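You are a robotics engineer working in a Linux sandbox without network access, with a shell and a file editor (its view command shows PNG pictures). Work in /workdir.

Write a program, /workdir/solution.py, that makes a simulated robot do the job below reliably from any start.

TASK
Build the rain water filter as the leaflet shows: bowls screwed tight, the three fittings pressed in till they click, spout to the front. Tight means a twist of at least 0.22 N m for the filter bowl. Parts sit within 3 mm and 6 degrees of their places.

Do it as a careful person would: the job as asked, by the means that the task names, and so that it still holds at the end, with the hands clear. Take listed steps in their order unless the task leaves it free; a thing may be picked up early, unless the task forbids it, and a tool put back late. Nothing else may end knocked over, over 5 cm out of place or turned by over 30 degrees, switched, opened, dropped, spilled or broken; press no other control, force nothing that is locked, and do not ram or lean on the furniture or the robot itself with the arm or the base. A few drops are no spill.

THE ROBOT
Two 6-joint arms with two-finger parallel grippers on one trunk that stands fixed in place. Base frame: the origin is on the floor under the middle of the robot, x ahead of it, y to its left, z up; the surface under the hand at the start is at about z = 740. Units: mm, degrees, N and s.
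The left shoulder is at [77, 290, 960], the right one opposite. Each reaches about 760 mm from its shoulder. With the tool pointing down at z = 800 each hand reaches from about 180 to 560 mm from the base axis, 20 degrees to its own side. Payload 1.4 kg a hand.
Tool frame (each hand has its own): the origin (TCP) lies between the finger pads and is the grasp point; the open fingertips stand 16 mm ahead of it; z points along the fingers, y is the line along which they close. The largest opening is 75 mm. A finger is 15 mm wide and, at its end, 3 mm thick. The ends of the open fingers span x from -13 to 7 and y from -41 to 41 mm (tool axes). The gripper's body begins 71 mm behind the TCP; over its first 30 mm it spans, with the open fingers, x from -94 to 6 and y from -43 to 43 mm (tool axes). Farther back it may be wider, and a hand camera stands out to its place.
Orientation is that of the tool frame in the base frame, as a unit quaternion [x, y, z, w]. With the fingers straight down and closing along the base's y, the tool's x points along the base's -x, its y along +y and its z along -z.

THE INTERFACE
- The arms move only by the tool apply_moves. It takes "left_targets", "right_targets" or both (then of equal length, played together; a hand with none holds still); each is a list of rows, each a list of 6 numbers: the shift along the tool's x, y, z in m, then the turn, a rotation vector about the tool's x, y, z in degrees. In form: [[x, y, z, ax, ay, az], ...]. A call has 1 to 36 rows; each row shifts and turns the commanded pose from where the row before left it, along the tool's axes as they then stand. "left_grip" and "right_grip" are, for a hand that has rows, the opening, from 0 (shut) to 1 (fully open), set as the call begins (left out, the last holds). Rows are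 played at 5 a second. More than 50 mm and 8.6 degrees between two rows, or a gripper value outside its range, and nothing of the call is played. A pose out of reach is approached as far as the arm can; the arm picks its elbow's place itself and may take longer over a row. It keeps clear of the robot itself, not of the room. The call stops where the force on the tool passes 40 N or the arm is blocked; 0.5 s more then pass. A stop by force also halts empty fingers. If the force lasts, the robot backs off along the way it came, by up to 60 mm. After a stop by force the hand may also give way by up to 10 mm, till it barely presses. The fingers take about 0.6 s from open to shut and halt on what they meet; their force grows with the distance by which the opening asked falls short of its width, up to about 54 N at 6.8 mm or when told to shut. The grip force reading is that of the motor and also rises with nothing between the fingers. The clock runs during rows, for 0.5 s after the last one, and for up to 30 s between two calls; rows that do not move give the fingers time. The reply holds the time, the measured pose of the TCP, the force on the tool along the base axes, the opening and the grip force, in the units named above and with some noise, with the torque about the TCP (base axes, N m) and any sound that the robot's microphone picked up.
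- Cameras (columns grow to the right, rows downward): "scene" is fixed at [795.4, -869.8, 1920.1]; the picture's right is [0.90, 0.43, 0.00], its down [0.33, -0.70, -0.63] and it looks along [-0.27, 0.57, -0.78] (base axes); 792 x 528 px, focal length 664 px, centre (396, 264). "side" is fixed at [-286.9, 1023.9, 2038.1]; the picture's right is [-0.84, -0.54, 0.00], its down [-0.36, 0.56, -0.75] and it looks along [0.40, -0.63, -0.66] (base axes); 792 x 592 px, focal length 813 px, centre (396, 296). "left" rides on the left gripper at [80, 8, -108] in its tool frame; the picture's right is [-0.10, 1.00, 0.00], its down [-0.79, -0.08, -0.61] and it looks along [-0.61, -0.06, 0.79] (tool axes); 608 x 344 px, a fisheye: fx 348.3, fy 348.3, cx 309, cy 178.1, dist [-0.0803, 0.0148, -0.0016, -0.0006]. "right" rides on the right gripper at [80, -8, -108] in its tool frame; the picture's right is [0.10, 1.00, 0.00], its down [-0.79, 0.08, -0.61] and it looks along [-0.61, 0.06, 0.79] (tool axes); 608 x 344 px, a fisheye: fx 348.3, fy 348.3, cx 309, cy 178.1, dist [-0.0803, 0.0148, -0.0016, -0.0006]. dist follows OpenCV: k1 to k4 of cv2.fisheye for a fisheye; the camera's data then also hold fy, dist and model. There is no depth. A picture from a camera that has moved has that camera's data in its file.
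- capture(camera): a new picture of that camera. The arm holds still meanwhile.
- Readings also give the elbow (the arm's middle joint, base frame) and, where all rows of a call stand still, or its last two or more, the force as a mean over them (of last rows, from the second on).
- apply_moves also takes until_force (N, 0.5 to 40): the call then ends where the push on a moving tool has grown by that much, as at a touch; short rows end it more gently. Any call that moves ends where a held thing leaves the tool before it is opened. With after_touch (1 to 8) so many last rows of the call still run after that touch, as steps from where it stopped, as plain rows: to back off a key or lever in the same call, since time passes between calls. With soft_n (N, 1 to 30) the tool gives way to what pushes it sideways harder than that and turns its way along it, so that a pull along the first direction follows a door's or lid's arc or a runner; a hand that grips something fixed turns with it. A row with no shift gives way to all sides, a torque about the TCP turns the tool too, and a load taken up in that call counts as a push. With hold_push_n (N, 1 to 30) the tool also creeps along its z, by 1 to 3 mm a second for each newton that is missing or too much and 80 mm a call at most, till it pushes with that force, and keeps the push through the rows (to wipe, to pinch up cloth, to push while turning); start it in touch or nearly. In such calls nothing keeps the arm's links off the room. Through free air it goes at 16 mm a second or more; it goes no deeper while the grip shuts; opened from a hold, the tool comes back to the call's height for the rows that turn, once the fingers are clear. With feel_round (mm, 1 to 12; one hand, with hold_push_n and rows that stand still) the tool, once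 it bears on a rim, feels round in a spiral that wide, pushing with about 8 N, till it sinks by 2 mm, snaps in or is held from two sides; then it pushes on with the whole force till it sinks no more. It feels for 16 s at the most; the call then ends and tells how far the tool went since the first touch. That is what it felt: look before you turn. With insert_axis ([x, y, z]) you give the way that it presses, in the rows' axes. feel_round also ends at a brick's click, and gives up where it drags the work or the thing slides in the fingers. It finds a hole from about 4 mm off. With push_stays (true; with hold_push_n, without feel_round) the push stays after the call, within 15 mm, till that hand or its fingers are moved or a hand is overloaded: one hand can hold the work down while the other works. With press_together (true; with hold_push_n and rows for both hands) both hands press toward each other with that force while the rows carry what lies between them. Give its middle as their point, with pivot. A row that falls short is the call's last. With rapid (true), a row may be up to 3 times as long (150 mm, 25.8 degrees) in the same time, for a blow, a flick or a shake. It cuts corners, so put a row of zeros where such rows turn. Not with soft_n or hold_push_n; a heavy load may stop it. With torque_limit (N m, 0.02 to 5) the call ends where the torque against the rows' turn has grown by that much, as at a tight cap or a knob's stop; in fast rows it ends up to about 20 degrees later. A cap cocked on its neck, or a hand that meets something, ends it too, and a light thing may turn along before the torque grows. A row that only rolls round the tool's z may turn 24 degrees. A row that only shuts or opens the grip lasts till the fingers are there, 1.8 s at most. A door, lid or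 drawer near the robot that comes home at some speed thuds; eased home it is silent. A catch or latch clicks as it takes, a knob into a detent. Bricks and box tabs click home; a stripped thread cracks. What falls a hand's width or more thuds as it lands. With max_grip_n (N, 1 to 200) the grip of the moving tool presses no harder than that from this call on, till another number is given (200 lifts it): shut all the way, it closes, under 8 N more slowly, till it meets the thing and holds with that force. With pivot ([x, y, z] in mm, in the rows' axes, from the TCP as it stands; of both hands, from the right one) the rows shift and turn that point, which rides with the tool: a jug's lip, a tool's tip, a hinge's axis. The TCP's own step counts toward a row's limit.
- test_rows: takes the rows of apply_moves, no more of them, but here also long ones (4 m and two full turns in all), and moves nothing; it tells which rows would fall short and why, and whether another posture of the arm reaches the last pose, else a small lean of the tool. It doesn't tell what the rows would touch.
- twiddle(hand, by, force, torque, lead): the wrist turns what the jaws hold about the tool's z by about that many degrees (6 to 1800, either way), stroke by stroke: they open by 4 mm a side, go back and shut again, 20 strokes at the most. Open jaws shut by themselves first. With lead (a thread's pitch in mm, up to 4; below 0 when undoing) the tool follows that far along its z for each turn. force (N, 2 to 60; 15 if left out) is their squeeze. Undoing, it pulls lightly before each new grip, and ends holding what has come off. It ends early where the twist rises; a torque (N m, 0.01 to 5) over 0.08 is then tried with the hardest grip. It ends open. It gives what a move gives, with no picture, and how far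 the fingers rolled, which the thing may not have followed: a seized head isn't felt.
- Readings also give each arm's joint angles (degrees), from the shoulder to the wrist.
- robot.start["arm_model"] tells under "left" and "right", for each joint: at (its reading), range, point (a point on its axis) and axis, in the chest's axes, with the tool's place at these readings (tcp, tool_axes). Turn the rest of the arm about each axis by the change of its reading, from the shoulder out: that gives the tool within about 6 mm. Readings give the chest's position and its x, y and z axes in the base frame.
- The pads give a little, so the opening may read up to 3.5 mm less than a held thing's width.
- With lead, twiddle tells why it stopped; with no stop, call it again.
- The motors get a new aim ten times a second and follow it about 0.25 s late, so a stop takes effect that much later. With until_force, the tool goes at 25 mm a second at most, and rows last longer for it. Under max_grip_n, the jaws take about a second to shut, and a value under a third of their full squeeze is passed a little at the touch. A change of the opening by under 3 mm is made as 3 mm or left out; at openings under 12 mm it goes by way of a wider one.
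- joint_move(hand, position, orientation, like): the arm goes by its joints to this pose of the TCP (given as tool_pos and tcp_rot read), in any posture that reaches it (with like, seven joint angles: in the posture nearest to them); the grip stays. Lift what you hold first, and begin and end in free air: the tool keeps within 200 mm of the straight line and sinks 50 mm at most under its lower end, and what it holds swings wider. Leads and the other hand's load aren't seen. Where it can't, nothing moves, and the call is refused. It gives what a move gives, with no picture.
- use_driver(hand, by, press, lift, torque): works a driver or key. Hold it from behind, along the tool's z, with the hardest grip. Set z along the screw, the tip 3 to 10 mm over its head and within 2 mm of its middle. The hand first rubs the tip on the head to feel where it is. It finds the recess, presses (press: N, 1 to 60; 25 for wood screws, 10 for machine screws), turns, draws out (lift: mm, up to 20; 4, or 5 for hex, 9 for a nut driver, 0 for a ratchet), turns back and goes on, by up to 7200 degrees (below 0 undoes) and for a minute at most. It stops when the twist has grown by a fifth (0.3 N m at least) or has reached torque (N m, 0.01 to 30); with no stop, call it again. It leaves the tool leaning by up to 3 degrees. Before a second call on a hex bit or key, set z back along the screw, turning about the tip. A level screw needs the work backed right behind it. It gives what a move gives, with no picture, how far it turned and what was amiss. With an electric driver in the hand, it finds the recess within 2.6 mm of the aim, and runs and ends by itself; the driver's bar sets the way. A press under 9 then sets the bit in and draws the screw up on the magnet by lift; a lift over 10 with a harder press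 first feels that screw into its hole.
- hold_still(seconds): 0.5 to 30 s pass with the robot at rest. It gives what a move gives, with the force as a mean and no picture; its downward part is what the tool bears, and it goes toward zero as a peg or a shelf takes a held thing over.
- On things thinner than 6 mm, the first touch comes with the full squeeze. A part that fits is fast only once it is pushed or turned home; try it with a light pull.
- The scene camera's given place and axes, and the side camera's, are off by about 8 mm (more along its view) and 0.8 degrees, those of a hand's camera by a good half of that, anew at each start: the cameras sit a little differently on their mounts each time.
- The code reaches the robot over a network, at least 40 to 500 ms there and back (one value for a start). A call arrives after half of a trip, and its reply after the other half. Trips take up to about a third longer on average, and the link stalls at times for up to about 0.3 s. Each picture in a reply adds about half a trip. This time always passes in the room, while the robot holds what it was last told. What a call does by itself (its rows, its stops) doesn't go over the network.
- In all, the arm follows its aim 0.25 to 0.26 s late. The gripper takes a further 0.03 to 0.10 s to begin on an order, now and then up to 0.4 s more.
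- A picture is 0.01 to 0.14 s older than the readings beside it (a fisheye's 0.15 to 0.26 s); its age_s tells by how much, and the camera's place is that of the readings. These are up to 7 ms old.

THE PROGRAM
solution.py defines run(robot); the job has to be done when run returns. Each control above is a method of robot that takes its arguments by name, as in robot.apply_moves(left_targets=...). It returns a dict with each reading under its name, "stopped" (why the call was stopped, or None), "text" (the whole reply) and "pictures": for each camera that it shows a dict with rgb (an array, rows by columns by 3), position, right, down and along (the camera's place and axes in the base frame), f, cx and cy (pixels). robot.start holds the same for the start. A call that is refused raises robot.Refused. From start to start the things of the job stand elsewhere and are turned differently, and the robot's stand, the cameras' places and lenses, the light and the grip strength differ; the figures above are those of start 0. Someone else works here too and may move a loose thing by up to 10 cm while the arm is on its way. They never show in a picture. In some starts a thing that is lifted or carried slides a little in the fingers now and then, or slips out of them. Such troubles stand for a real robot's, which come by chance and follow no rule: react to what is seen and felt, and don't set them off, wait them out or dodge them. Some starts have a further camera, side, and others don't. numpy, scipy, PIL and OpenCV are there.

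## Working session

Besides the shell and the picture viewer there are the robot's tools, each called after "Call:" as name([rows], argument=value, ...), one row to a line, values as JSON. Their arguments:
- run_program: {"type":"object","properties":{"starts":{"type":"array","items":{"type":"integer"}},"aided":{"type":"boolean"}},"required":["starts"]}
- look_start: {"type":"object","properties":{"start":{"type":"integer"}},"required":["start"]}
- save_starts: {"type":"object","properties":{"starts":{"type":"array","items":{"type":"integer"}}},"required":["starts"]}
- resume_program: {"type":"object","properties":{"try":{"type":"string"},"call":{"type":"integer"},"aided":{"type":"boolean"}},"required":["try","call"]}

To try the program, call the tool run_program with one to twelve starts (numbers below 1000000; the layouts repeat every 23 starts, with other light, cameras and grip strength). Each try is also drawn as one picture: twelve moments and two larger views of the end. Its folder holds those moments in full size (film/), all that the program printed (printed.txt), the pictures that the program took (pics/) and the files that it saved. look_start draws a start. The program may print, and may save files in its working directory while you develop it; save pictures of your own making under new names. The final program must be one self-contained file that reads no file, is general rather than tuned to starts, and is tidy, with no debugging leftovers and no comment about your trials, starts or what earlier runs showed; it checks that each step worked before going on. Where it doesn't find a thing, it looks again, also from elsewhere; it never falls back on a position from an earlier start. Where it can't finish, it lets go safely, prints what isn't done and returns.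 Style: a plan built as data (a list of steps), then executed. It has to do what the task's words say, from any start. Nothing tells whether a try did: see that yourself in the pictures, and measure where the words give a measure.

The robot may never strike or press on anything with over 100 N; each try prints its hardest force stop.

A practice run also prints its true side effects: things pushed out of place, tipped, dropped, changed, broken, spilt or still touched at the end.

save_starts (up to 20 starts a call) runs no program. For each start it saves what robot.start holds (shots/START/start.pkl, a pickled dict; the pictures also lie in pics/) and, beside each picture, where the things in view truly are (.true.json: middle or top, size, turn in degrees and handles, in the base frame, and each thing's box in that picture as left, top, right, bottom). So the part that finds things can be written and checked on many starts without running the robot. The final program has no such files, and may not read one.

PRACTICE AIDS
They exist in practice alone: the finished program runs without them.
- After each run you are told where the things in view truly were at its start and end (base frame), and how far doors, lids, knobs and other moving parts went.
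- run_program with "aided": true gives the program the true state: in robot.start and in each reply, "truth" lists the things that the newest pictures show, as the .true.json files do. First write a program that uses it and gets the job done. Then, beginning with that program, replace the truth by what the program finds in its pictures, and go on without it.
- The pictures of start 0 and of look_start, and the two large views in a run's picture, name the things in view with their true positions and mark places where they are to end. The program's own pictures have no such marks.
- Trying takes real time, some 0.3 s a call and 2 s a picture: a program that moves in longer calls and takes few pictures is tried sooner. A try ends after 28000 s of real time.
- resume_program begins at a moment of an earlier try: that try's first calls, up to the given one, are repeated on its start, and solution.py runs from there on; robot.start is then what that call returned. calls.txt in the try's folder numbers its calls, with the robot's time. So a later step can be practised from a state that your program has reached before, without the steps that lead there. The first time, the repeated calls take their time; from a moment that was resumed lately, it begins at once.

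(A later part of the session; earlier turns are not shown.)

```bash
cd /workdir; cat src/g_plan.py src/c_things.py; cat dev/x_log.py dev/x_base.py
```

```text
# ---------------------------------------------------------------- choosing grasps

SPINS = np.arange(0.0, 360, 15)
TILTS = np.arange(-180.0, 180, 7.5)
HOVER = 60.0


@functools.cache
def grasps_of(kind):
    """Tool poses in a thing's frame, by grip and tilt and then by spin about its axis, and their drawbacks."""
    tools = np.array([tool_pose((0, 0, height), SPINS, tilt) @ shift(np.negative(pinch))
                      for height, pinch, _ in kind.grips for tilt in TILTS])
    drawbacks = np.repeat([grip[2] for grip in kind.grips], len(TILTS))[:, None] + 0 * SPINS
    balls = gripper_balls(kind.width + 6)
    gap = gaps(apply(tools.reshape(-1, 4, 4), balls[:, :3]), balls[:, 3] + 3 * (balls[:, 2] < -55), [(kind.pieces, np.eye(4))], 3)
    return tools, np.where(gap.reshape(drawbacks.shape) > 1, drawbacks, np.inf)


@dataclass(eq=False)
class Station:
    """Where a thing is taken from or put.

    It is clear of everything at lift above the pose, and goes into a hole over the last entry of that. Care weighs
    a tilted hand. Parts that are yet to be mounted do not stand in the way of the station where it is at present.
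    """
    pose: np.ndarray
    lift: float = 40.0
    entry: float = 0.0
    cost: float = 0.0
    care: float = 0.3
    present: bool = False


@dataclass
class Hold:
    """How a hand gets at a thing: the tool's pose in the thing's frame, the way out, and the opening on it."""
    arm: Arm
    station: Station
    tool: np.ndarray
    way: np.ndarray
    opening: float


def gap_cost(gap):
    return np.where(gap > -2, 10 / np.clip(gap, 1, 20) - 0.5 + 4 * np.maximum(1 - gap, 0), np.inf)


class Planner:
    """Finds the easiest way of getting a thing to a station, with a change of grasp or of hand where that helps."""
    LEG = 4.0

    def __init__(self, cell, thing, to_come=()):
        self.cell, self.thing, self.kind, self.to_come = cell, thing, thing.kind, list(to_come)
        self.arms = list(cell.arms.values())
        self.tools, self.drawbacks = grasps_of(thing.kind)
        self.openings = (min(self.kind.width + 22, 75), self.kind.width + 12)

    def level_costs(self, station, tools):
        """What can be told of grasps from the table alone."""
        T, balls = station.pose @ tools, gripper_balls(self.openings[-1])
        gap = (T[..., 2, :3] @ balls[:, :3].T + T[..., 2, 3:] - firm_radii(balls)).min(-1) - TABLE
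        tilt, roll = angle_between(T[..., :3, 2], -UP), 90 - angle_between(T[..., :3, 1], UP)
        return np.where(gap > 2, station.care * (tilt / 45) ** 2 + (roll / 20) ** 2, np.inf), gap_cost(gap)

    def reach_costs(self, arm, station, tools):
        T = station.pose @ tools
        room = np.minimum(leeway(arm.joints(T)), leeway(arm.joints(shift(0, 0, max(station.lift, HOVER)) @ T)))
        return np.where(room > 2.5, 4 / np.maximum(room, 1), np.inf)

    def gap_costs(self, arm, station, tools):
        """The cost of the gaps round each grasp, with the best way out and opening for it."""
        T = station.pose @ tools

        def least(way, distances, opening, k, itself=()):
            extra = [*itself, *([] if station.present else self.to_come)]
            q = arm.joints(shift(way[k] * distances[:, None, None]) @ T[k]).reshape(-1, 6)
            gap = self.cell.clearance(arm, np.nan_to_num(q), opening, [self.thing], extra, load=False, far=20)
            return np.where(leeway(q) > 1, gap, -99).reshape(len(distances), -1).min(0)

        up = np.tile(UP, (len(T), 1))
        loaded = least(up, np.linspace(0, station.lift, 4), self.kind.width, slice(None))
        best, ways, openings = np.full(len(T), -99.0), up.copy(), np.zeros(len(T))
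        for way in (up, -T[:, :3, 2]):
            for opening in self.openings:
                k = np.nonzero((best < np.minimum(loaded, 6)) & (loaded > -2))[0]
                if len(k):
                    gap = least(way, np.array([0, 12, 25, 40, HOVER]), opening, k, [(self.kind.pieces, station.pose)])
                    k, gap = k[gap > best[k] + 0.5], gap[gap > best[k] + 0.5]
                    best[k], ways[k], openings[k] = gap, way[k], opening
        return gap_cost(np.minimum(best, loaded)), ways, openings

    def costs(self, station, exact=True, arms=None, tools=None):
        """The cost of each grasp at a station, by arm; if not exact, as though nothing stood near."""
        drawbacks = self.drawbacks / 2 if tools is None else 0
        tools = self.tools if tools is None else tools
        level, table = self.level_costs(station, tools)
        out = []
        for arm in arms or self.arms:
            cost = drawbacks + level
            k = np.isfinite(cost)
            cost[k] += self.reach_costs(arm, station, tools[k])
            k = np.isfinite(cost)
            if k.any():
                cost[k] += self.gap_costs(arm, station, tools[k])[0] if exact else table[k]
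            out.append(cost)
        return np.array(out)

    def hold(self, arm, station, tool):
        _, ways, openings = self.gap_costs(arm, station, tool[None])
        return Hold(arm, station, tool, ways[0], openings[0])

    def waysides(self):
        """Free spots of the table where the thing can be put down, in its safe rests."""
        x, y, _ = self.cell.manifold.pose[:3, 3]
        spots = np.transpose(grid(np.arange(max(x - 215, 290), x + 130, 20), np.arange(y - 480, y + 490, 20), [TABLE + 15]))
        room = gaps(spots[:, None], np.array([self.kind.radius]), self.cell.scenery(self.thing) + self.cell.unknown, 55)
        worth = room - 0.05 * np.abs(norm(np.abs(spots[:, :2]) - (60, 300)) - 400)
        stations = []
        while len(stations) < 400 and (room > 12).any():
            k = np.argmax(np.where(room > 12, worth, -np.inf))
            for turned, cost in self.kind.waysides:
                for yaw in [0] if turned[2, 2] > 0.999 and self.kind.round else range(0, 360, 30):
                    stations.append(Station(shift(*spots[k, :2], 0) @ rz(yaw) @ self.kind.resting(turned), cost=cost + 15 / room[k]))
            room = np.where(norm(spots - spots[k]) < 95, 0, room)
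        return stations

    def cheapest(self, costs):
        """Costs by arm and grasp; for a round thing, all spins of a grasp are the same grasp."""
        return costs.min(-1, keepdims=True) if self.kind.round else costs

    def chain(self, first, goals, tables, direct):
        """The cheapest stations that lead to one of the goals, and the whole cost for each first grasp."""
        stations = list(tables)
        cost = np.array([self.cheapest(tables[s]) for s in stations])
        flat, extra = cost.reshape(len(cost), -1), np.array([s.cost for s in stations])
        is_goal = np.array([s in goals for s in stations])
        rest = np.where(is_goal, extra, np.inf)
        for _ in range(3):
            rest = np.where(is_goal, extra, (flat + (flat + rest[:, None]).min(0)).min(1) + self.LEG + extra)
        through = flat + rest[:, None]
        opening = np.where(is_goal[:, None] & (not direct), np.inf, through)
        whole = first + opening.min(0).reshape(cost.shape[1:]) + self.LEG
        path = [opening[:, self.cheapest(whole).argmin()].argmin()]
        while not is_goal[path[-1]] and len(path) < 5:
            path.append(through[:, (flat[path[-1]] + through.min(0)).argmin()].argmin())
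        return [stations[k] for k in path], whole

    def lift(self):
        """How far the thing has to rise from where it is."""
        x, y, z = apply(inv(self.cell.manifold.pose), self.thing.pose[:3, 3])
        return max(SEATS[self.kind].clear - z, 40) if abs(x) < 42 and abs(y) < 215 and z > DECK - 5 else 40

    def first_leg(self, goals, direct=True):
        """The cost of the whole way, the hold to take the thing by, and the station to take it to."""
        start = Station(self.thing.pose, lift=self.lift(), present=True)
        first = self.costs(start)
        tables, exact = {}, set()
        for more in (lambda: goals, self.waysides) if np.isfinite(first.min()) else ():
            tables.update({s: self.costs(s, False) for s in more()})
            for _ in range(40):
                path, whole = self.chain(first, goals, tables, direct)
                if exact.issuperset(path) or np.isinf(whole.min()):
                    break
                tables.update({s: self.costs(s) for s in path if s not in exact})
                exact.update(path)
            if whole.min() < 2 * self.LEG + 3:
                break
        if np.isinf(first.min()) or np.isinf(whole.min()):
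            return np.inf, None, None
        arm, *grasp = np.unravel_index(whole.argmin(), whole.shape)
        return whole.min(), self.hold(self.arms[arm], start, self.tools[tuple(grasp)]), path[0]

    def landing(self, arm, stations):
        """The best hold at one of the stations for the thing as it lies in the hand, if there is any."""
        tools = rz(np.arange(0, 360, 7.5) if self.kind.round else np.zeros(1)) @ inv(arm.grasp)
        options = [(self.costs(s, False, [arm], tools).min() + s.cost, s) for s in stations]
        best = (np.inf, None, None)
        for least, station in sorted(options, key=lambda option: option[0]):
            if least < best[0]:
                costs = self.costs(station, True, [arm], tools)[0] + station.cost
                best = min(best, (costs.min(), station, tools[costs.argmin()]), key=lambda option: option[0])
        return self.hold(arm, *best[1:]) if best[1] else None

    def turning_hold(self, pose, angle):
        """A hold for working on the thing in its seat, and how much of a turn by the angle it allows."""
        turns = np.linspace(0, np.clip(angle, -120, 120), int(min(abs(angle), 119) / 20) + 2)
        stations = [Station(pose @ rz(a), lift=0, care=2) for a in turns]
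        costs = np.maximum.accumulate([self.costs(s) for s in stations])[1:]
        costs += 3 * (len(costs) / np.arange(1, len(turns)) - 1)[:, None, None, None]
        if np.isinf(costs.min()):
            raise Trouble(f'there is no grasp for the {self.kind.name} in its seat')
        k, arm, *grasp = np.unravel_index(costs.argmin(), costs.shape)
        holds = [self.hold(self.arms[arm], s, self.tools[tuple(grasp)]) for s in stations[:k + 2]]
        holds[0].opening = min(hold.opening for hold in holds)
        return holds[0], turns[k + 1]


# ---------------------------------------------------------------- the things

DECK = 32.8
PORT_TOP = 45.9
NECK_TOP = DECK + 14
NECKS = (85.0, -10.0, -105.0)
PORTS = {'hose tail': 197.0, 'gauge': 150.0, 'spout': -178.0}
LABEL_OFFSET, LABEL_HEIGHT = 27.5, 18.1


def manifold_pieces():
    body = Piece('blue', [[x * (42 - a), y * (215 - b), z] for x in (1, -1) for y in (1, -1) for a, b, z in
                          ((0, 3, 2), (3, 0, 2), (0, 3, DECK - 3), (3, 0, DECK - 3), (3, 3, DECK))])
    pieces = [body, block('plate', (-52, 52), (-218, 218), (0, 2))]
    for y in PORTS.values():
        pieces += [prism('grey', 10.9, DECK - 1, PORT_TOP, at=(0, y)),
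                   prism('hole', 4.9, PORT_TOP, PORT_TOP + 0.05, at=(0, y), sides=16)]
    for y, colour in zip(NECKS, ('white', 'black', 'orange')):
        pieces += [prism('blue', 23, DECK - 1, NECK_TOP, at=(0, y)),
                   block(colour, (-42.05, -42), y + LABEL_OFFSET + np.array([-6.45, 6.45]), (9.7, 26.6))]
    return pieces


@dataclass(eq=False)
class Kind:
    """A sort of thing. Its origin is the middle of its foot, and z is its axis.

    A rest is a way of standing or lying: a turn, a height over the table, and the heights over that of the level
    slices that show it best. A grip is a height on the axis, the point of the tool that goes there, and its drawback.
    A wayside is a turn in which it may be put down on the table for a new grasp, and its drawback.
    """
    name: str
    pieces: list
    rests: list = ()
    round: bool = True
    width: float = 0.0
    grips: list = ()
    waysides: list = ((np.eye(4), 0),)

    def __post_init__(self):
        points = np.vstack([np.linspace(p.points[a], p.points[b], int(math.dist(p.points[a], p.points[b]) / 8) + 2)
                            for p in self.pieces for a, b in p.edges[:, :2]])
        self.skin = points[np.unique(np.round(points / 7), axis=0, return_index=True)[1]]
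        self.corners = np.vstack([p.points for p in self.pieces])
        self.middle = (points.min(0) + points.max(0)) / 2
        self.radius = norm(points - self.middle).max()

    def resting(self, turned, on=0.0):
        """The pose for this turn, with the middle over the origin and the lowest point at a height over the table."""
        middle = apply(turned, self.middle)
        return shift(-middle[0], -middle[1], TABLE + on - apply(turned, self.corners)[:, 2].min()) @ turned

    def tidy(self, pose):
        """The pose with its axis as in a rest, if it is close to one; a round thing is spun to a level y axis."""
        axis, middle = pose[:3, 2], apply(pose, self.middle)
        off = min((angle_between(turned[:3, 2], UP) - angle_between(axis, UP) for turned, _, _ in self.rests), key=abs)
        if abs(off) < 5 and (self.round or abs(axis[2]) < 0.5):
            pose = shift(middle) @ twist(np.r_[0, 0, 0, off * unit(np.cross(UP, axis))]) @ shift(-middle) @ pose
        return frame(pose[:3, 3], pose[:3, 2], pose[:3, 0] if abs(pose[2, 2]) > 0.999 else UP) if self.round else pose


UPRIGHT, LYING, UPSIDE_DOWN = np.eye(4), ry(90.0), ry(180.0)
HOLES = (-63.3, 0.0, 63.3)
HOLDER_TOP, STEM = 22.0, 12.0


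def cartridge(name, colour):
    return Kind(name, [prism(colour, 17.6, 0, 82), prism('bore', 5.5, 82, 82.05, sides=12)],
                [(UPRIGHT, 0, (75,)), (UPRIGHT, 0, (28,)), (LYING, 0, (18,))], width=36, grips=[(66, (-3, 0, 2), 0), (60, (0, 0, 7), 0.5)],
                waysides=[(UPRIGHT, 0), (LYING, 3)])


MANIFOLD = Kind('manifold', manifold_pieces(), round=False)
LEAFLET = Kind('leaflet', [Piece('white', [[x + d, y, z] for x, z in ((-96.5, 0), (54, 267)) for y in (-210, 210) for d in (0, 12)])],
               [(UPRIGHT, 0, (12, 40))], round=False)
SEAL_REST = Kind('seal rest', [block('wood', (-35, 35), (-135, 135), (0, 8))] +
                 [block('wood', (x - 3, x + 3), (-125, 125), (8, 16)) for x in (-12, 12)], [(UPRIGHT, 0, (6,))], round=False)
HOLDER = Kind('fittings holder', [block('wood', (-25, 25), (-95, 95), (0, HOLDER_TOP))] +
              [prism('hole', 5.2, HOLDER_TOP, HOLDER_TOP + 0.05, at=(0, y), sides=12) for y in HOLES],
              [(UPRIGHT, 0, (18,))], round=False)
SEAL = Kind('seal', hoop('red', 26.6, 2.8), [(UPRIGHT, 16, (3,)), (UPRIGHT, 0, (3,))],
            width=5.5, grips=[(2.8, (-0.5, y, 12), 0) for y in (26.4, -26.4)])
CARTRIDGES = {'white': cartridge('pleated cartridge', 'white'), 'black': cartridge('carbon cartridge', 'black'),
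              'orange': cartridge('resin cartridge', 'orange')}
BOWL = Kind('bowl', [prism('blue', 29.6, 1.5, 11.5), prism('glass', 27.5, 0, 79.3), prism('glass', 27.5, 79.3, 85.5, top=19.7),
                     prism('blue', 16.1, 85.5, 98.6)], [(UPRIGHT, 0, (6, 70, 93)), (ry(91.0), 0, (34, 55))],
            width=56, grips=[(68, (-4, 0, 0), 0), (56, (-3, 0, 2), 0.4), (72, (0, 0, 7), 0.8), (56, (0, 0, 10), 1.6)],
            waysides=[(UPRIGHT, 0), (ry(91.0), 3)])
HOSE_TAIL = Kind('hose tail', [prism('brass', 4.6, 0.4, STEM), prism('brass', 9.7, STEM, 25.6), prism('brass', 5.9, 25.6, 47.3, top=5.2)],
                 [(LYING, 0, (12,)), (UPRIGHT, 0, (24, 40))], width=20,
                 grips=[(21.5, (0, 0, 9), 0), (21.5, (0, 0, 11), 0.4)], waysides=[(LYING, 0)])
GAUGE = Kind('gauge', [prism('brass', 4.7, 0.4, STEM), prism('brass', 7.3, STEM, 25.5), prism('steel', 18, 25.5, 40),
                       prism('white', 16.8, 40, 40.05)],
             [(UPRIGHT, 0, (40,)), (UPSIDE_DOWN, 0, (18, 34)), (ry(155.0), 0, (28, 40)), (LYING, 0, (18,)), (ry(63.0), 0, (8,))],
             width=36, grips=[(33, (-1, 0, 6), 0), (31, (0, 0, 10), 0.6)], waysides=[(ry(63.0), 0), (LYING, 1)])
SPOUT = Kind('spout', [prism('white', 4.7, 0, STEM), prism('white', 10.5, STEM, 50), bar('chrome', 4.2, (10, 0, 44), (41.7, 0, 44)),
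                       bar('chrome', 4.2, (40.7, 0, 44.7), (46.2, 0, 37.5)), bar('chrome', 4.2, (46, 0, 38.5), (46.7, 0, 26.5))],
             [(UPRIGHT, HOLDER_TOP - STEM, (45,)), (UPRIGHT, 0, (40,)), (rx(90.0) @ rz(-8.0), 0, (9,)), (rx(-90.0) @ rz(8.0), 0, (9,))],
             round=False, width=21, grips=[(34, (-1, 0, 5), 0), (26, (0, 0, 9), 0.3), (23, (0, 0, 11), 0.6), (17, (0, 0, 11), 1.2)],
             waysides=[(rx(90.0) @ rz(-8.0), 0), (rx(-90.0) @ rz(8.0), 0)])
FIRM = (MANIFOLD, SEAL_REST, HOLDER)


# Each row is a section of a finger: z, its two ends in x, then how far it stands out inside and outside at these ends.
FINGER = np.array([[16, 6.7, -5.4, 0.06, 0.03, 2.85, 2.5], [-9.6, 6.4, -26.1, 0.08, 0.37, 7.4, 4],
                   [-48, 8, -63.4, 2.2, 3.6, 21.35, 10], [-60, 9.7, -92, 4, 2.1, 23.35, 20]])


def finger_sections(opening):
    """The corners of both fingers, by finger, section and corner."""
    return np.array([[[[x, side * (opening / 2 + y), z] for x, y in ((near, a), (far, b), (far, d), (near, c))]
                      for z, near, far, a, b, c, d in FINGER] for side in (1, -1)])


def gripper_pieces(opening):
    fingers = [Piece('dark', f[k:k + 2].reshape(-1, 3)) for f in finger_sections(opening) for k in range(3)]
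    half = max(opening / 2 + 27, 52)
    return fingers + [block('dark', (-93, 11), (-half, half), (-75, -57))]


@dataclass
class Seat:
    """Heights of a part's foot on the manifold: clear of all, at the rim of its hole, let go, loose, and home."""
    clear: float
    rim: float
    release: float
    loose: float
    home: float


SEATS = {SEAL: Seat(NECK_TOP + 35, NECK_TOP, NECK_TOP, DECK, DECK),
         BOWL: Seat(DECK + 102, NECK_TOP, NECK_TOP, NECK_TOP, NECK_TOP - 9.3),
         **dict.fromkeys(CARTRIDGES.values(), Seat(NECK_TOP + 30, NECK_TOP, DECK, DECK, DECK)),
         **dict.fromkeys((HOSE_TAIL, GAUGE, SPOUT), Seat(PORT_TOP + 25, PORT_TOP, PORT_TOP - 9, PORT_TOP - 9, PORT_TOP - STEM))}
import base64,zlib,traceback
NAMES={'seal':'rubber seal','bowl':'filter bowl','gauge':'pressure gauge','spout':'outlet spout'}
ALL={k.name:k for k,_ in INVENTORY}
class Spy:
    def __init__(s,r):
        s.r=r;s.n=0;s.t=r.start.get('time',0);s.truth=r.start.get('truth');s.pics=0;s.start=r.start;s.Refused=r.Refused
    def __getattr__(s,name):
        f=getattr(s.r,name)
        def call(**k):
            s.n+=1;rep=f(**k);s.t=rep.get('time',s.t)
            if name=='capture':s.truth=rep.get('truth');s.pics+=1
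            if rep.get('stopped'):log('STOP',rep['stopped'])
            for l in rep.get('text','').splitlines():
                if l.lower().startswith('heard'):log(l)
            return rep
        return call
SPY=None;CELL_=None
def log(*a):print('%4d %4.0f'%(SPY.n,SPY.t),*a)
def r1(v):return str(np.round(v,1).tolist()).replace(' ','')
def to_true():
    M=CELL_.manifold.pose;return shift(490+50*round((M[0,3]-490)/50),10+50*round((M[1,3]-10)/50),740)@inv(M)
def versus(kind,pose):
    P=to_true()@pose;c=apply(P,kind.middle);T=[t for t in SPY.truth or [] if t['name']==NAMES.get(kind.name,kind.name)]
    me='at%s tilt%d'%(str(np.round(c).astype(int).tolist()).replace(' ',''),round(angle_between(P[:3,2],UP)))+('' if kind.round else ' yaw%d'%wrap(heading(P[:3,0])+90))
    if not T:return me
    t=min(T,key=lambda t:norm(c-t['centre']));return me+' | true-est%s tilt%d'%(r1(t['centre']-c),t['tilt'])+('' if kind.round else ' yaw%d'%t['yaw'])
FITS=[]
_fit=fit_thing
def fit_thing(*a,**k):
    f=_fit(*a,**k);FITS.append(f);del FITS[:-3];return f
def sh(n=1):return ' '.join('%d/%d'%(f.agreeing,f.expected) for f in FITS[-n:])
def wrapm(cls,name,before=None,after=None):
    old=getattr(cls,name)
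    def new(self,*a,**k):
        if before:before(self,*a,**k)
        r=old(self,*a,**k)
        if after:after(self,r,*a,**k)
        return r
    setattr(cls,name,new)
def hd(h):
    T=h.station.pose@h.tool
    return '%s q%s tilt%d roll%d o%d%s'%(h.arm.hand[0],str(np.round(h.arm.joints(T)).astype(int).tolist()).replace(' ',''),angle_between(T[:3,2],-UP),90-angle_between(T[:3,1],UP),h.opening,'' if h.way[2]>.999 else ' back')
def save_state(b):
    c=b.cell
    st=dict(M=c.manifold.pose,things=[(t.kind.name,t.pose,t.seat,t.lost,t.missed) for t in c.things],labels={y:k.name for y,k in b.labels.items()},
      arms={h:dict({k:getattr(a,k) for k in('lag','way','trim','tints','synced','aim','reading','opening')},cal=(a.calibration.values,a.calibration.spread,a.calibration.sightings,a.calibration.finger_sightings)) for h,a in c.arms.items()})
    pickle.dump(st,open('state_%d.pkl'%SPY.n,'wb'))
def step_in(name):
    def f(b,kind,y):
        log('==',name,kind.name,y,'cpu%d'%time.process_time());save_state(b)
    return f
for _n in('clear','place','screw','press'):wrapm(Builder,_n,step_in(_n))
wrapm(Builder,'take',lambda b,t,h:log(' take',t.kind.name,hd(h)))
wrapm(Builder,'grip',lambda b,k,h,g,*a:log('  aim',versus(k,g@inv(h.tool)),sh()),lambda b,r,k,h,g,*a:log('  gripped %.1f miss'%h.arm.opening,r1(h.arm.miss(g)),hd(h) if h.station.lift==0 else ''))
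wrapm(Builder,'check_hand',lambda b,a:setattr(b,'g0',a.grasp),lambda b,s,a:log('  inhand',r1(untwist(a.grasp@shift(a.held.kind.middle)@inv(b.g0@shift(a.held.kind.middle)))[[4]]),r1(apply(a.grasp,a.held.kind.middle)-apply(b.g0,a.held.kind.middle)),sh(2),'o%.1f'%a.opening,versus(a.held.kind,s.pose@inv(a.calibration.mount())@a.grasp),'bias',r1(apply(s.bias,a.tool[:3,3])-a.tool[:3,3]) if s.sighting else None))
def lower_in(b,a,st,g):
    log('  lower',hd(b.way_out[a]),'to',r1((to_true()@st.pose)[:3,3]));b.cell.goal=(g,a.grasp[:3,3])
wrapm(Builder,'lower',lower_in,lambda b,r,a,st,g:log('   down',r1(a.miss(g,a.grasp[:3,3])),'F',r1(a.force)))
def pushed(a,r,f,p,q):
    log('   push',f,r1(apply(inv(CELL_.manifold.pose)@a.tool,p)),'F',r1(a.force))
wrapm(Arm,'push',None,pushed)
wrapm(Builder,'confirm',None,lambda b,r,a,t,*x:log('  confirm',versus(t.kind,t.pose),sh()))
def swung(b,r,a,g,s,e,f=0):
    if r>.3:log('   swing %.0f torque %.2f'%(e,r),r1(a.miss(g(e))))
    b.swings=getattr(b,'swings',[])+[(e-s,r)]
wrapm(Builder,'swing',None,swung)
def screwed(b,r,k,y):log('  turned',sum(d for d,_ in b.swings if d<0),'free torque',r1(np.percentile([t*100 for d,t in b.swings if d<-10],[10,50,90])))
wrapm(Builder,'screw',lambda b,k,y:setattr(b,'swings',[]),screwed)
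class Abort(Exception):pass
def recovering(b):
    log(' recover');b.troubles=getattr(b,'troubles',0)+1
    if b.troubles>MAXT:raise Abort()
MAXT=4
wrapm(Builder,'recover',recovering)
wrapm(Builder,'astray',None,lambda b,r,t:t.kind.round or log('  astray %.1f'%r,versus(t.kind,t.pose),sh()))
wrapm(Watcher,'seek',lambda w,t:log(' SEEK',t.kind.name,versus(t.kind,t.pose),sh()),lambda w,r,t:log('  found',versus(t.kind,t.pose),sh()))
def surveyed(w,labels):
    log('survey',[k.name[:4] for k in labels.values()],'pics',SPY.pics,'sightings',[len(a.calibration.sightings) for a in w.cell.arms.values()]);SPY.truth=[t for T in SEEN[::-1] for t in T]
    print('   ',[(t.kind.name[:5],versus(t.kind,t.pose).split('true-est')[-1].split(' ')[0]) for t in w.cell.things]);BUILDER.labels=labels
SEEN=[]
wrapm(Watcher,'survey',None,surveyed)
def looked(c,s,a):
    SEEN.append(SPY.truth or [])
    pickle.dump(dict(pose=s.pose,mount=a.calibration.mount(),opening=a.opening,hand=a.hand,M=c.manifold.pose,truth=SPY.truth,held=a.held and (a.held.kind.name,a.grasp),things=[(t.kind.name,t.pose) for t in c.standing(c.manifold)]),open('look_%d.pkl'%SPY.n,'wb'))
wrapm(Cell,'look',None,looked)
STATE=globals().get('STATE')
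def built(b,r,robot):
    global CELL_,BUILDER
    CELL_,BUILDER=b.cell,b
    if STATE:
        st=pickle.loads(zlib.decompress(base64.b64decode(STATE)));c=b.cell;c.manifold=Thing(MANIFOLD,st['M']);c.things=[Thing(ALL[n],*x[:3]) for n,*x in st['things']]
        for h,d in st['arms'].items():
            a=c.arms[h];k=a.calibration;k.values,k.spread,k.sightings,k.finger_sightings=d.pop('cal');a.__dict__.update(d)
        b.labels={y:ALL[n] for y,n in st['labels'].items()};b.watcher.survey=lambda:b.labels
wrapm(Builder,'__init__',None,built)
_run=run
def run(robot):
    global SPY
    SPY=Spy(robot)
    if STATE:
        SPY.start=robot.hold_still(seconds=.5);SPY.n=CALL+1
    try:_run(SPY)
    except Exception:print(traceback.format_exc())
    log('END pics',SPY.pics,'cpu%d'%time.process_time())

import pickle, time
_out = open('out.txt', 'w')
_print = print
def print(*a): _print(*a, file=_out, flush=True)
np.set_printoptions(precision=2, suppress=True, linewidth=190)
```

```bash
cd /workdir; tail -45 runs/019_start6/out.txt | cut -c1-230
```

```text
 504 1314 == place bowl -105.0 cpu71
 504 1314  SEEK bowl at[539,-194,840] tilt0 | true-est[0.6,-0.6,-3.5] tilt0 78/137
 511 1327   found at[539,-196,827] tilt0 | true-est[0.6,0.7,-0.3] tilt0 195/411
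 511 1327 == screw bowl -105.0 cpu74
 513 1339   aim at[540,-195,827] tilt0 | true-est[-0.0,0.0,-0.3] tilt0 195/411
 516 1348   gripped 55.5 miss [-1.1,-0.4,-2.5] r q[11,55,55,67,75,-73] tilt15 roll0 o75
 517 1350    swing -30 torque 0.43 [0.5,3.9,-2.9]
 518 1352    swing -60 torque 0.89 [0.7,0.5,-2.7]
 523 1362    swing -2 torque 0.50 [-0.9,-0.8,2.2]
 524 1363    swing -3 torque 0.64 [-0.8,-0.6,2.0]
 525 1364    swing -4 torque 0.80 [-0.9,-0.6,2.2]
 526 1366    swing -6 torque 0.97 [-0.9,-0.2,2.3]
 535 1391   turned -66.0 free torque [47.6,66.0,84.4]
 535 1391 == place hose tail 197.0 cpu78
 535 1391  take hose tail l q[30,49,93,15,49,-59] tilt45 roll0 o42
 541 1410   aim at[440,-10,750] tilt90 | true-est[0.8,0.0,-0.1] tilt90 103/114
 544 1418   gripped 18.6 miss [1.4,-0.9,-0.5] 
 548 1434   inhand [7.2] [0.3,-0.1,1.4] 13/21 24/26 o18.2 at[539,110,829] tilt6 | true-est[0.2,-0.5,-1.7] tilt1 bias [-0.4,-0.3,0.1]
 550 1436   inhand [-1.2] [-0.5,0.3,-0.8] 22/28 28/28 o18.2 at[538,108,836] tilt2 | true-est[0.7,-1.3,-1.9] tilt8 bias [-0.5,-0.9,0.2]
 550 1436   lower l q[6,58,72,43,52,98] tilt37 roll0 o42 to [540.0,107.0,776.9]
 555 1449    push 3 [-0.7,196.2,37.4] F [0.4,1.7,5.5]
 555 1449    down [-0.2,0.2,0.3] F [0.4,1.7,5.5]
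 560 1457   confirm at[540,107,800] tilt0 | true-est[-0.1,0.1,-1.3] tilt0 20/23
 560 1457 == press hose tail 197.0 cpu80
 563 1463   aim at[539,107,800] tilt0 | true-est[0.6,-0.4,-0.5] tilt0 20/23
 567 1474   gripped 18.6 miss [0.2,-1.3,-1.1] l q[18,60,55,64,90,108] tilt0 roll0 o42
 568 1475    push 6 [-0.8,196.2,33.1] F [0.4,1.1,8.6]
 569 1477    push 12 [-1.7,197.0,31.0] F [-1.1,1.7,13.9]
 570 1478    push 17 [-2.6,197.3,29.6] F [-6.1,3.1,19.5]
 571 1479 heard: snap
 571 1479    push 23 [-4.6,198.3,25.4] F [-5.1,3.0,25.0]
 575 1488 == place gauge 150.0 cpu80
 575 1488  take gauge r q[-6,60,74,5,66,-21] tilt44 roll0 o58
 581 1509   aim at[655,-303,765] tilt180 | true-est[-1.1,0.2,-4.8] tilt180 53/90
 584 1518   gripped 34.6 miss [0.7,-0.5,0.1] 
 587 1527   inhand [-6.2] [4.0,0.0,-1.8] 35/56 47/61 o34.6 at[376,-530,797] tilt97 | true-est[3.5,3.1,-5.6] tilt92 bias None
Trouble: there is no place for the gauge.
 587 1527  recover
Trouble: there is no place for the gauge.
 589 1530  recover
Trouble: there is no place for the gauge.
 591 1533  recover
Trouble: there is no place for the gauge.
Not done: the gauge pressed in; the spout pressed in.
 594 1541 END pics 69 cpu86
```

```bash
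cd /workdir; head -n -45 runs/019_start6/out.txt | grep -v -E "swing -[0-9]{1} |inhand|  aim|gripped" | cut -c1-200
```

```text
  44  104 survey ['plea', 'carb', 'resi'] pics 21 sightings [10, 9]
    [('leafl', '[15.4,1.0,-6.4]'), ('bowl', '[0.3,1.5,-1.6]'), ('bowl', '[-0.5,0.9,-0.7]'), ('bowl', '[-0.5,2.0,-0.4]'), ('pleat', '[0.6,-0.5,0.0]'), ('carbo', '[-1.1,-1.1,-0.9]'), ('resin', '[0.5,-1.
  44  104 == clear hose tail 197.0 cpu35
  44  104 == clear gauge 150.0 cpu35
  44  104 == clear spout -178.0 cpu35
  44  104 == place seal -105.0 cpu37
  44  104  take seal r q[33,39,103,38,89,37] tilt0 roll0 o27
  54  158   lower r q[7,51,72,56,89,94] tilt0 roll0 o27 to [540.0,-195.0,786.8]
  59  172    down [0.7,0.8,2.1] F [3.3,-0.3,5.8]
  64  180   confirm at[540,-195,776] tilt0 | true-est[0.3,-0.3,-1.2] tilt0 84/101
  64  180 == place seal -10.0 cpu41
  64  180  take seal r q[46,57,67,54,88,65] tilt0 roll0 o27
  76  215   lower r q[26,56,62,61,89,-96] tilt0 roll0 o27 to [540.0,-100.0,786.8]
  80  226    down [-0.2,0.1,2.7] F [0.6,0.2,5.0]
  85  234   confirm at[540,-101,776] tilt0 | true-est[0.0,0.7,-1.0] tilt0 74/93
  85  234 == place seal 85.0 cpu45
  85  234  take seal l q[40,42,98,45,92,-19] tilt7 roll0 o27
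  98  276   lower l q[38,64,48,62,97,-112] tilt7 roll0 o27 to [540.0,-5.0,786.8]
 101  285    down [-1.5,1.0,0.4] F [-1.1,1.8,3.4]
 106  292   confirm at[540,-5,776] tilt0 | true-est[-0.0,-0.8,-1.2] tilt0 88/109
 106  292 == place resin cartridge -105.0 cpu48
 106  292  take resin cartridge l q[11,31,130,-35,126,25] tilt60 roll0 o58
 117  328   lower l q[45,63,59,-4,83,-3] tilt59 roll0 o58 to [540.0,-195.0,772.8]
 123  344    push 3 [1.1,-107.8,33.2] F [-0.2,1.0,6.2]
 123  344    down [1.1,-2.8,0.4] F [-0.2,1.0,6.2]
 128  353   confirm at[540,-195,814] tilt0 | true-est[-0.1,0.3,-1.4] tilt0 39/85
 128  353 == place carbon cartridge -10.0 cpu49
 128  353  take carbon cartridge l q[-2,48,88,-2,93,3] tilt45 roll0 o58
 138  379   lower l q[41,54,66,12,92,3] tilt45 roll0 o58 to [540.0,-100.0,772.8]
 143  393    push 3 [0.6,-12.2,33.2] F [2.6,-1.0,7.0]
 143  393    down [-0.8,-1.9,-1.0] F [2.6,-1.0,7.0]
 148  401   confirm at[540,-101,814] tilt0 | true-est[0.1,-0.4,-0.5] tilt0 78/98
 148  401 == place pleated cartridge 85.0 cpu51
 148  401  take pleated cartridge l q[24,24,121,3,88,-2] tilt30 roll0 o58
 158  427   lower l q[32,52,63,32,87,-4] tilt29 roll0 o58 to [540.0,-5.0,772.8]
 161  435    push 3 [-0.1,84.7,32.6] F [4.7,-2.2,8.2]
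 161  435    down [-0.2,-0.0,-0.6] F [4.7,-2.2,8.2]
 166  443   confirm at[540,-5,814] tilt0 | true-est[0.1,0.0,-1.1] tilt0 98/111
 166  443 == place bowl 85.0 cpu53
 166  443  take bowl r q[-11,45,89,9,83,-4] tilt37 roll0 o75
 177  480   lower r q[35,49,68,30,110,35] tilt37 roll0 o75 to [540.0,-5.0,786.8]
 185  503    down [1.2,0.8,20.2] F [-9.5,-3.7,16.8]
 190  511   confirm at[540,-5,838] tilt0 | true-est[-0.2,0.4,-1.9] tilt0 52/112
 190  511 == screw bowl 85.0 cpu55
 271  721    swing -60 torque 0.97 [1.1,0.9,-3.0]
 282  740   turned -1144.5 free torque [9.0,12.0,15.0]
 282  740 == place bowl -10.0 cpu58
 282  740  take bowl r q[-29,50,75,28,76,-23] tilt30 roll0 o75
 291  771   lower r q[24,42,78,31,101,27] tilt30 roll0 o75 to [540.0,-100.0,786.8]
 299  794    down [-0.2,0.0,-0.9] F [1.4,-0.2,4.9]
 304  802   confirm at[540,-100,836] tilt0 | true-est[0.4,0.3,-0.1] tilt0 71/133
 304  802 == screw bowl -10.0 cpu63
 384 1009    swing -30 torque 0.75 [-0.2,1.0,7.2]
 394 1026   turned -1113.0 free torque [9.6,12.0,13.4]
 394 1026 == place bowl -105.0 cpu66
 394 1026  take bowl r q[-7,29,125,-5,98,19] tilt31 roll0 o75
 404 1058   lower r q[-8,58,76,46,30,95] tilt60 roll0 o75 to [540.0,-195.0,786.8]
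 411 1078    down [1.9,-1.2,3.3] F [-10.8,3.8,3.7]
 416 1086   confirm at[539,-194,840] tilt0 | true-est[0.6,-0.6,-3.5] tilt0 78/137
 416 1086 == screw bowl -105.0 cpu68
 497 1300    swing -30 torque 0.39 [0.2,3.9,-0.0]
 499 1306 STOP stopped in row 8 (right hand): the held thing left the tool; the commanded pose is now the measured one
Trouble: the right arm was stopped: stopped in row 8 (right hand): the held thing left the tool; the commanded pose is now the measured one.
 499 1306  recover
```

```bash
cd /workdir; grep -n -E "==|Trouble|SEEK|STOP|found|recover|END|turned" runs/019_start10/out.txt | cut -c1-200
```

```text
3:  46  108 == clear hose tail 197.0 cpu36
4:  46  108 == clear gauge 150.0 cpu36
5:  46  108 == clear spout -178.0 cpu37
6:  46  108 == place seal -105.0 cpu37
14:  65  184 == place seal -10.0 cpu43
22:  81  226 == place seal 85.0 cpu47
30:  98  266 == place resin cartridge -105.0 cpu49
39: 119  321 == place carbon cartridge -10.0 cpu51
49: 144  382 == place pleated cartridge 85.0 cpu52
58: 167  442 == place bowl 85.0 cpu54
66: 189  506 == screw bowl 85.0 cpu59
73: 280  728   turned -1114.5 free torque [8.6,12.0,14.0]
74: 280  728 == place bowl -10.0 cpu63
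82: 303  793 == screw bowl -10.0 cpu68
91: 396 1018   turned -1119.0 free torque [8.0,11.0,13.0]
92: 396 1018 == place bowl -105.0 cpu71
100: 422 1085 == screw bowl -105.0 cpu74
108: 515 1309   turned -1117.5 free torque [8.6,11.0,14.0]
109: 515 1309 == place hose tail 197.0 cpu78
119: 548 1397 == press hose tail 197.0 cpu80
125: 560 1424 STOP stopped in row 4 (right hand): the arm was blocked; the commanded pose is now the measured one
127: 565 1432 == place gauge 150.0 cpu81
142: 610 1558  SEEK gauge at[540,-40,797] tilt0 | true-est[0.0,0.0,-2.1] tilt0 10/41
143: 617 1581   found at[538,-41,793] tilt0 | true-est[2.0,0.6,1.8] tilt0 34/48
145: 617 1581 == press gauge 150.0 cpu92
150: 627 1611 STOP stopped in row 3 (left hand): the arm was blocked; the commanded pose is now the measured one
152: 632 1619 == place spout -178.0 cpu93
161: 657 1687 == press spout -178.0 cpu99
166: 671 1724  SEEK spout at[519,-368,803] tilt2 yaw-89 | true-est[0.9,6.2,0.4] tilt0 yaw-106 20/101
167: 677 1742   found at[519,-363,802] tilt2 yaw-105 | true-est[-0.1,0.8,-0.6] tilt3 yaw-105 121/275
172: 688 1768  SEEK spout at[518,-368,802] tilt2 yaw-89 | true-est[0.6,4.1,-0.6] tilt2 yaw-101 9/109
173: 694 1786   found at[519,-364,801] tilt2 yaw-101 | true-est[-0.1,-0.0,0.2] tilt3 yaw-101 180/271
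178: 707 1817  SEEK spout at[519,-368,801] tilt2 yaw-89 | true-est[1.2,5.9,4.2] tilt2 yaw-106 19/103
179: 713 1835   found at[520,-363,801] tilt3 yaw-105 | true-est[-0.6,0.8,-0.0] tilt3 yaw-106 126/271
184: 726 1867  SEEK spout at[519,-368,801] tilt3 yaw-89 | true-est[1.2,6.3,3.0] tilt2 yaw-107 15/92
185: 732 1885   found at[519,-362,801] tilt3 yaw-105 | true-est[-0.1,0.4,-0.4] tilt3 yaw-106 123/270
190: 742 1907  SEEK spout at[518,-368,801] tilt3 yaw-89 | true-est[1.6,6.0,0.6] tilt0 yaw-108 19/107
191: 748 1925   found at[520,-362,801] tilt3 yaw-107 | true-est[0.5,1.1,-0.0] tilt3 yaw-108 115/264
192:Trouble: the spout has not clicked home.
193: 748 1925  recover
194: 750 1931 == place spout -178.0 cpu123
195: 750 1931 == press spout -178.0 cpu123
200: 761 1953  SEEK spout at[519,-368,801] tilt3 yaw-89 | true-est[2.4,6.2,-0.0] tilt1 yaw-109 18/95
201: 767 1971   found at[520,-362,801] tilt3 yaw-107 | true-est[0.1,0.8,-0.2] tilt2 yaw-107 123/272
206: 778 1996  SEEK spout at[519,-368,801] tilt3 yaw-89 | true-est[0.0,4.8,0.7] tilt2 yaw-104 21/86
207: 784 2014   found at[519,-363,801] tilt3 yaw-102 | true-est[-0.3,0.5,-0.1] tilt3 yaw-103 121/275
212: 796 2044  SEEK spout at[519,-368,801] tilt3 yaw-89 | true-est[0.2,4.9,-0.1] tilt2 yaw-103 19/100
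213: 802 2061   found at[519,-364,801] tilt3 yaw-102 | true-est[-0.2,0.5,0.1] tilt3 yaw-103 125/271
218: 814 2091  SEEK spout at[519,-368,801] tilt3 yaw-89 | true-est[1.3,6.0,1.1] tilt1 yaw-108 14/107
219: 820 2109   found at[520,-362,801] tilt3 yaw-106 | true-est[0.2,-0.0,-0.2] tilt2 yaw-106 127/271
224: 830 2132  SEEK spout at[519,-368,801] tilt3 yaw-89 | true-est[2.0,5.7,0.8] tilt1 yaw-109 17/108
225: 836 2150   found at[520,-361,801] tilt2 yaw-109 | true-est[-0.1,-0.1,-0.3] tilt2 yaw-109 121/277
226:Trouble: the spout has not clicked home.
227: 836 2150  recover
228: 838 2156 == place spout -178.0 cpu148
229: 838 2156 == press spout -178.0 cpu148
234: 849 2178  SEEK spout at[519,-368,801] tilt2 yaw-89 | true-est[2.0,6.5,0.6] tilt1 yaw-111 14/100
235: 855 2196   found at[520,-360,801] tilt3 yaw-112 | true-est[-0.2,0.2,0.0] tilt3 yaw-113 120/272
240: 867 2227  SEEK spout at[519,-368,801] tilt3 yaw-89 | true-est[2.3,7.0,0.9] tilt1 yaw-110 16/93
241: 873 2245   found at[521,-361,801] tilt3 yaw-109 | true-est[-0.6,0.8,0.3] tilt2 yaw-110 127/270
246: 884 2271  SEEK spout at[519,-368,801] tilt3 yaw-89 | true-est[1.5,6.5,0.1] tilt1 yaw-109 18/94
247: 890 2289   found at[520,-361,801] tilt2 yaw-107 | true-est[-0.4,0.5,-0.3] tilt2 yaw-108 118/276
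252: 902 2318  SEEK spout at[519,-368,801] tilt2 yaw-89 | true-est[0.5,5.6,0.6] tilt1 yaw-109 17/96
253: 908 2336   found at[520,-361,801] tilt3 yaw-108 | true-est[0.3,0.5,-0.2] tilt2 yaw-108 123/276
258: 918 2359  SEEK spout at[519,-368,801] tilt3 yaw-89 | true-est[2.3,5.8,0.7] tilt1 yaw-108 17/90
259: 924 2376   found at[520,-362,801] tilt2 yaw-107 | true-est[0.0,0.7,-0.2] tilt2 yaw-107 126/271
260:Trouble: the spout has not clicked home.
261: 924 2376  recover
262: 926 2382 == place spout -178.0 cpu172
263: 926 2382 == press spout -178.0 cpu172
268: 938 2408  SEEK spout at[519,-368,801] tilt2 yaw-89 | true-est[-0.1,4.6,-0.3] tilt2 yaw-103 26/91
269: 944 2425   found at[519,-363,801] tilt3 yaw-103 | true-est[0.2,0.1,-0.4] tilt3 yaw-104 125/273
274: 956 2453  SEEK spout at[518,-368,801] tilt3 yaw-89 | true-est[0.8,6.0,-0.4] tilt2 yaw-106 15/102
275: 962 2471   found at[519,-362,801] tilt3 yaw-105 | true-est[-0.3,0.3,-0.4] tilt2 yaw-106 126/273
280: 973 2496  SEEK spout at[519,-368,801] tilt3 yaw-89 | true-est[2.4,5.7,0.5] tilt1 yaw-109 18/94
281: 979 2514   found at[520,-362,801] tilt3 yaw-108 | true-est[0.4,0.6,-0.0] tilt3 yaw-109 116/277
286: 989 2538  SEEK spout at[519,-368,801] tilt3 yaw-89 | true-est[2.5,6.2,0.9] tilt2 yaw-108 23/107
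287: 995 2556   found at[519,-362,801] tilt3 yaw-107 | true-est[0.7,0.8,-0.5] tilt3 yaw-108 123/276
292:1005 2579  SEEK spout at[518,-368,801] tilt3 yaw-89 | true-est[2.6,6.9,0.6] tilt1 yaw-110 16/97
293:1011 2597   found at[520,-361,801] tilt3 yaw-108 | true-est[-0.0,0.3,-0.2] tilt2 yaw-109 123/272
294:Trouble: the spout has not clicked home.
295:1011 2597  recover
296:1013 2602 == place spout -178.0 cpu195
297:1013 2602 == press spout -178.0 cpu195
302:1023 2622  SEEK spout at[519,-368,801] tilt3 yaw-89 | true-est[2.0,6.7,0.7] tilt1 yaw-111 15/89
303:1029 2640   found at[520,-361,801] tilt3 yaw-111 | true-est[-0.3,0.7,-0.1] tilt3 yaw-112 119/272
308:1041 2668  SEEK spout at[519,-368,801] tilt3 yaw-89 | true-est[1.1,6.1,0.8] tilt1 yaw-110 16/89
309:1047 2686   found at[520,-361,801] tilt3 yaw-108 | true-est[0.3,0.5,-0.4] tilt3 yaw-109 121/271
314:1057 2710  SEEK spout at[519,-368,802] tilt3 yaw-89 | true-est[2.4,6.9,0.4] tilt1 yaw-111 22/92
315:1063 2727   found at[520,-361,801] tilt3 yaw-110 | true-est[0.0,1.0,-0.0] tilt3 yaw-110 121/274
320:1073 2750  SEEK spout at[519,-368,801] tilt3 yaw-89 | true-est[1.3,6.0,-0.2] tilt0 yaw-108 16/93
321:1079 2768   found at[520,-362,801] tilt2 yaw-107 | true-est[0.2,0.4,-0.3] tilt2 yaw-107 120/281
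326:1089 2789  SEEK spout at[519,-368,801] tilt2 yaw-89 | true-est[1.1,6.4,0.7] tilt1 yaw-108 18/93
327:1095 2807   found at[519,-362,802] tilt2 yaw-107 | true-est[0.9,0.3,-0.8] tilt2 yaw-108 118/278
328:Trouble: the spout has not clicked home.
329:1095 2807  recover
337:    elif not any(attempt(builder.recover) for _ in range(3)):
340:    elif not any(attempt(builder.recover) for _ in range(3)):
348:  File "solution.py", line 2134, in recovering
353:1095 2807 END pics 202 cpu213
```

```bash
cd /workdir; sed -n 109,180p runs/019_start10/out.txt | cut -c1-200
```

```text
 515 1309 == place hose tail 197.0 cpu78
 515 1309  take hose tail r q[25,44,101,45,131,108] tilt45 roll0 o42
 521 1326   aim at[428,-233,749] tilt90 | true-est[1.5,1.6,0.9] tilt90 91/120
 526 1339   gripped 18.5 miss [0.4,1.5,-1.0] 
 531 1360   inhand [2.6] [0.6,0.1,0.5] 16/30 16/29 o18.5 at[547,4,835] tilt3 | true-est[-0.6,0.1,-1.9] tilt2 bias [-0.3,-0.3,0.6]
 531 1360   lower r q[49,66,59,40,132,-106] tilt44 roll0 o42 to [540.0,7.0,776.9]
 537 1374    push 3 [3.9,200.0,48.1] F [-1.3,-3.6,4.0]
 543 1389    push 3 [1.3,196.4,37.0] F [-1.3,-2.7,5.1]
 543 1389    down [1.6,-0.2,-0.5] F [-1.3,-2.7,5.1]
 548 1397   confirm at[540,7,800] tilt0 | true-est[0.1,-0.1,-1.2] tilt0 13/26
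 548 1397 == press hose tail 197.0 cpu80
 552 1408   aim at[540,7,800] tilt0 | true-est[0.0,0.0,-1.2] tilt0 13/26
 556 1418   gripped 18.5 miss [-0.2,1.1,-0.4] r q[34,53,68,25,90,2] tilt30 roll0 o42
 557 1420    push 6 [-0.3,198.8,33.7] F [3.6,2.5,10.9]
 558 1421    push 12 [-2.3,199.2,31.0] F [2.6,2.0,16.0]
 559 1422    push 17 [-6.2,197.9,26.5] F [1.2,0.9,19.8]
 560 1424 STOP stopped in row 4 (right hand): the arm was blocked; the commanded pose is now the measured one
 560 1424 heard: snap
 565 1432 == place gauge 150.0 cpu81
 565 1432  take gauge l q[59,65,63,31,134,69] tilt51 roll-6 o58
 573 1464   aim at[429,-128,765] tilt155 | true-est[-0.4,-0.5,0.3] tilt157 59/99
 576 1472   gripped 35.0 miss [1.3,0.1,-1.4] 
 580 1485   inhand [1.6] [-0.0,-0.3,0.4] 37/55 34/58 o34.8 at[378,248,790] tilt62 | true-est[1.5,0.7,-2.5] tilt67 bias None
 580 1485   lower l q[-16,47,112,35,49,70] tilt41 roll0 o58 to [385.0,268.0,744.6]
 584 1495    down [-0.7,0.1,2.3] F [-3.8,-2.3,6.1]
 589 1502   confirm at[384,252,754] tilt63 | true-est[1.2,1.1,-0.7] tilt61 22/47
 589 1502  take gauge l q[28,44,106,43,111,-63] tilt25 roll0 o58
 593 1516   aim at[384,255,754] tilt63 | true-est[1.1,-1.8,-0.5] tilt61 39/97
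 597 1526   gripped 34.6 miss [0.0,-0.8,0.6] 
 601 1539   inhand [-1.9] [1.6,-0.1,1.0] 41/62 44/62 o34.6 at[534,-41,825] tilt2 | true-est[0.7,0.4,-0.5] tilt2 bias [-0.7,-0.4,0.6]
 601 1539   lower l q[30,60,56,33,66,-30] tilt37 roll0 o58 to [540.0,-40.0,776.9]
 605 1549    push 3 [0.1,150.9,36.0] F [4.4,-1.5,4.6]
 605 1549    down [0.8,1.3,-1.5] F [4.4,-1.5,4.6]
 610 1558  SEEK gauge at[540,-40,797] tilt0 | true-est[0.0,0.0,-2.1] tilt0 10/41
 617 1581   found at[538,-41,793] tilt0 | true-est[2.0,0.6,1.8] tilt0 34/48
 617 1581   confirm at[538,-41,793] tilt0 | true-est[2.0,0.6,1.8] tilt0 34/48
 617 1581 == press gauge 150.0 cpu92
 620 1595   aim at[540,-40,795] tilt0 | true-est[0.0,-0.0,-0.1] tilt0 34/48
 624 1606   gripped 34.6 miss [0.1,-1.1,0.1] l q[31,58,61,28,71,-23] tilt37 roll0 o58
 625 1608    push 6 [0.3,150.4,33.4] F [1.2,0.9,9.7]
 626 1609    push 12 [-0.6,151.1,31.3] F [-0.6,2.1,15.8]
 627 1611 STOP stopped in row 3 (left hand): the arm was blocked; the commanded pose is now the measured one
 627 1611 heard: snap
 632 1619 == place spout -178.0 cpu93
 632 1619  take spout r q[-36,51,92,57,88,-18] tilt23 roll7 o43
 638 1642   aim at[313,-453,747] tilt90 yaw159 | true-est[0.5,0.9,0.9] tilt90 yaw70 98/211
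 643 1656   gripped 19.7 miss [-0.8,0.2,0.3] 
 646 1665   inhand [0.2] [0.6,0.5,-0.2] 17/52 16/52 o19.7 at[537,-357,840] tilt1 yaw-134 | true-est[-0.5,-3.6,-1.5] tilt1 yaw-135 bias None
 646 1665   lower r q[-27,51,90,28,22,-83] tilt67 roll0 o43 back to [540.0,-368.0,776.9]
 652 1680    push 3 [0.1,-176.7,40.7] F [1.2,-0.8,3.2]
 652 1680    down [0.1,1.3,3.8] F [1.2,-0.8,3.2]
 657 1687   confirm at[525,-354,802] tilt2 yaw-136 | true-est[0.6,1.6,-1.3] tilt2 yaw-137 28/85
 657 1687 == press spout -178.0 cpu99
 657 1687   astray 46.6 at[525,-354,802] tilt2 yaw-136 | true-est[0.6,1.6,-1.3] tilt2 yaw-137 28/85
 660 1700   aim at[527,-352,802] tilt0 yaw-136 | true-est[-0.9,0.1,-1.1] tilt2 yaw-137 28/85
 665 1714   gripped 19.7 miss [0.7,1.6,-0.0] r q[-11,52,66,58,96,79] tilt7 roll0 o43
 667 1717   astray -0.0 at[519,-368,803] tilt2 yaw-89 | true-est[0.9,6.2,0.4] tilt0 yaw-106 20/101
 671 1724  SEEK spout at[519,-368,803] tilt2 yaw-89 | true-est[0.9,6.2,0.4] tilt0 yaw-106 20/101
 677 1742   found at[519,-363,802] tilt2 yaw-105 | true-est[-0.1,0.8,-0.6] tilt3 yaw-105 121/275
 677 1742   astray 15.2 at[519,-363,802] tilt2 yaw-105 | true-est[-0.1,0.8,-0.6] tilt3 yaw-105 121/275
 679 1751   aim at[520,-363,802] tilt0 yaw-105 | true-est[-1.5,0.7,-1.4] tilt3 yaw-105 121/275
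 682 1758   gripped 19.4 miss [0.9,0.8,0.7] r q[-10,53,63,55,95,48] tilt7 roll0 o43
 684 1760   astray -0.0 at[518,-368,802] tilt2 yaw-89 | true-est[0.6,4.1,-0.6] tilt2 yaw-101 9/109
 688 1768  SEEK spout at[518,-368,802] tilt2 yaw-89 | true-est[0.6,4.1,-0.6] tilt2 yaw-101 9/109
 694 1786   found at[519,-364,801] tilt2 yaw-101 | true-est[-0.1,-0.0,0.2] tilt3 yaw-101 180/271
 694 1786   astray 11.0 at[519,-364,801] tilt2 yaw-101 | true-est[-0.1,-0.0,0.2] tilt3 yaw-101 180/271
 696 1794   aim at[521,-364,802] tilt0 yaw-101 | true-est[-1.9,0.5,-0.8] tilt3 yaw-101 180/271
 701 1807   gripped 19.4 miss [-0.2,0.2,-0.9] r q[-10,54,63,55,94,44] tilt7 roll0 o43
 703 1809   astray -0.0 at[519,-368,801] tilt2 yaw-89 | true-est[1.2,5.9,4.2] tilt2 yaw-106 19/103
 707 1817  SEEK spout at[519,-368,801] tilt2 yaw-89 | true-est[1.2,5.9,4.2] tilt2 yaw-106 19/103
 713 1835   found at[520,-363,801] tilt3 yaw-105 | true-est[-0.6,0.8,-0.0] tilt3 yaw-106 126/271
 713 1835   astray 15.8 at[520,-363,801] tilt3 yaw-105 | true-est[-0.6,0.8,-0.0] tilt3 yaw-106 126/271
```

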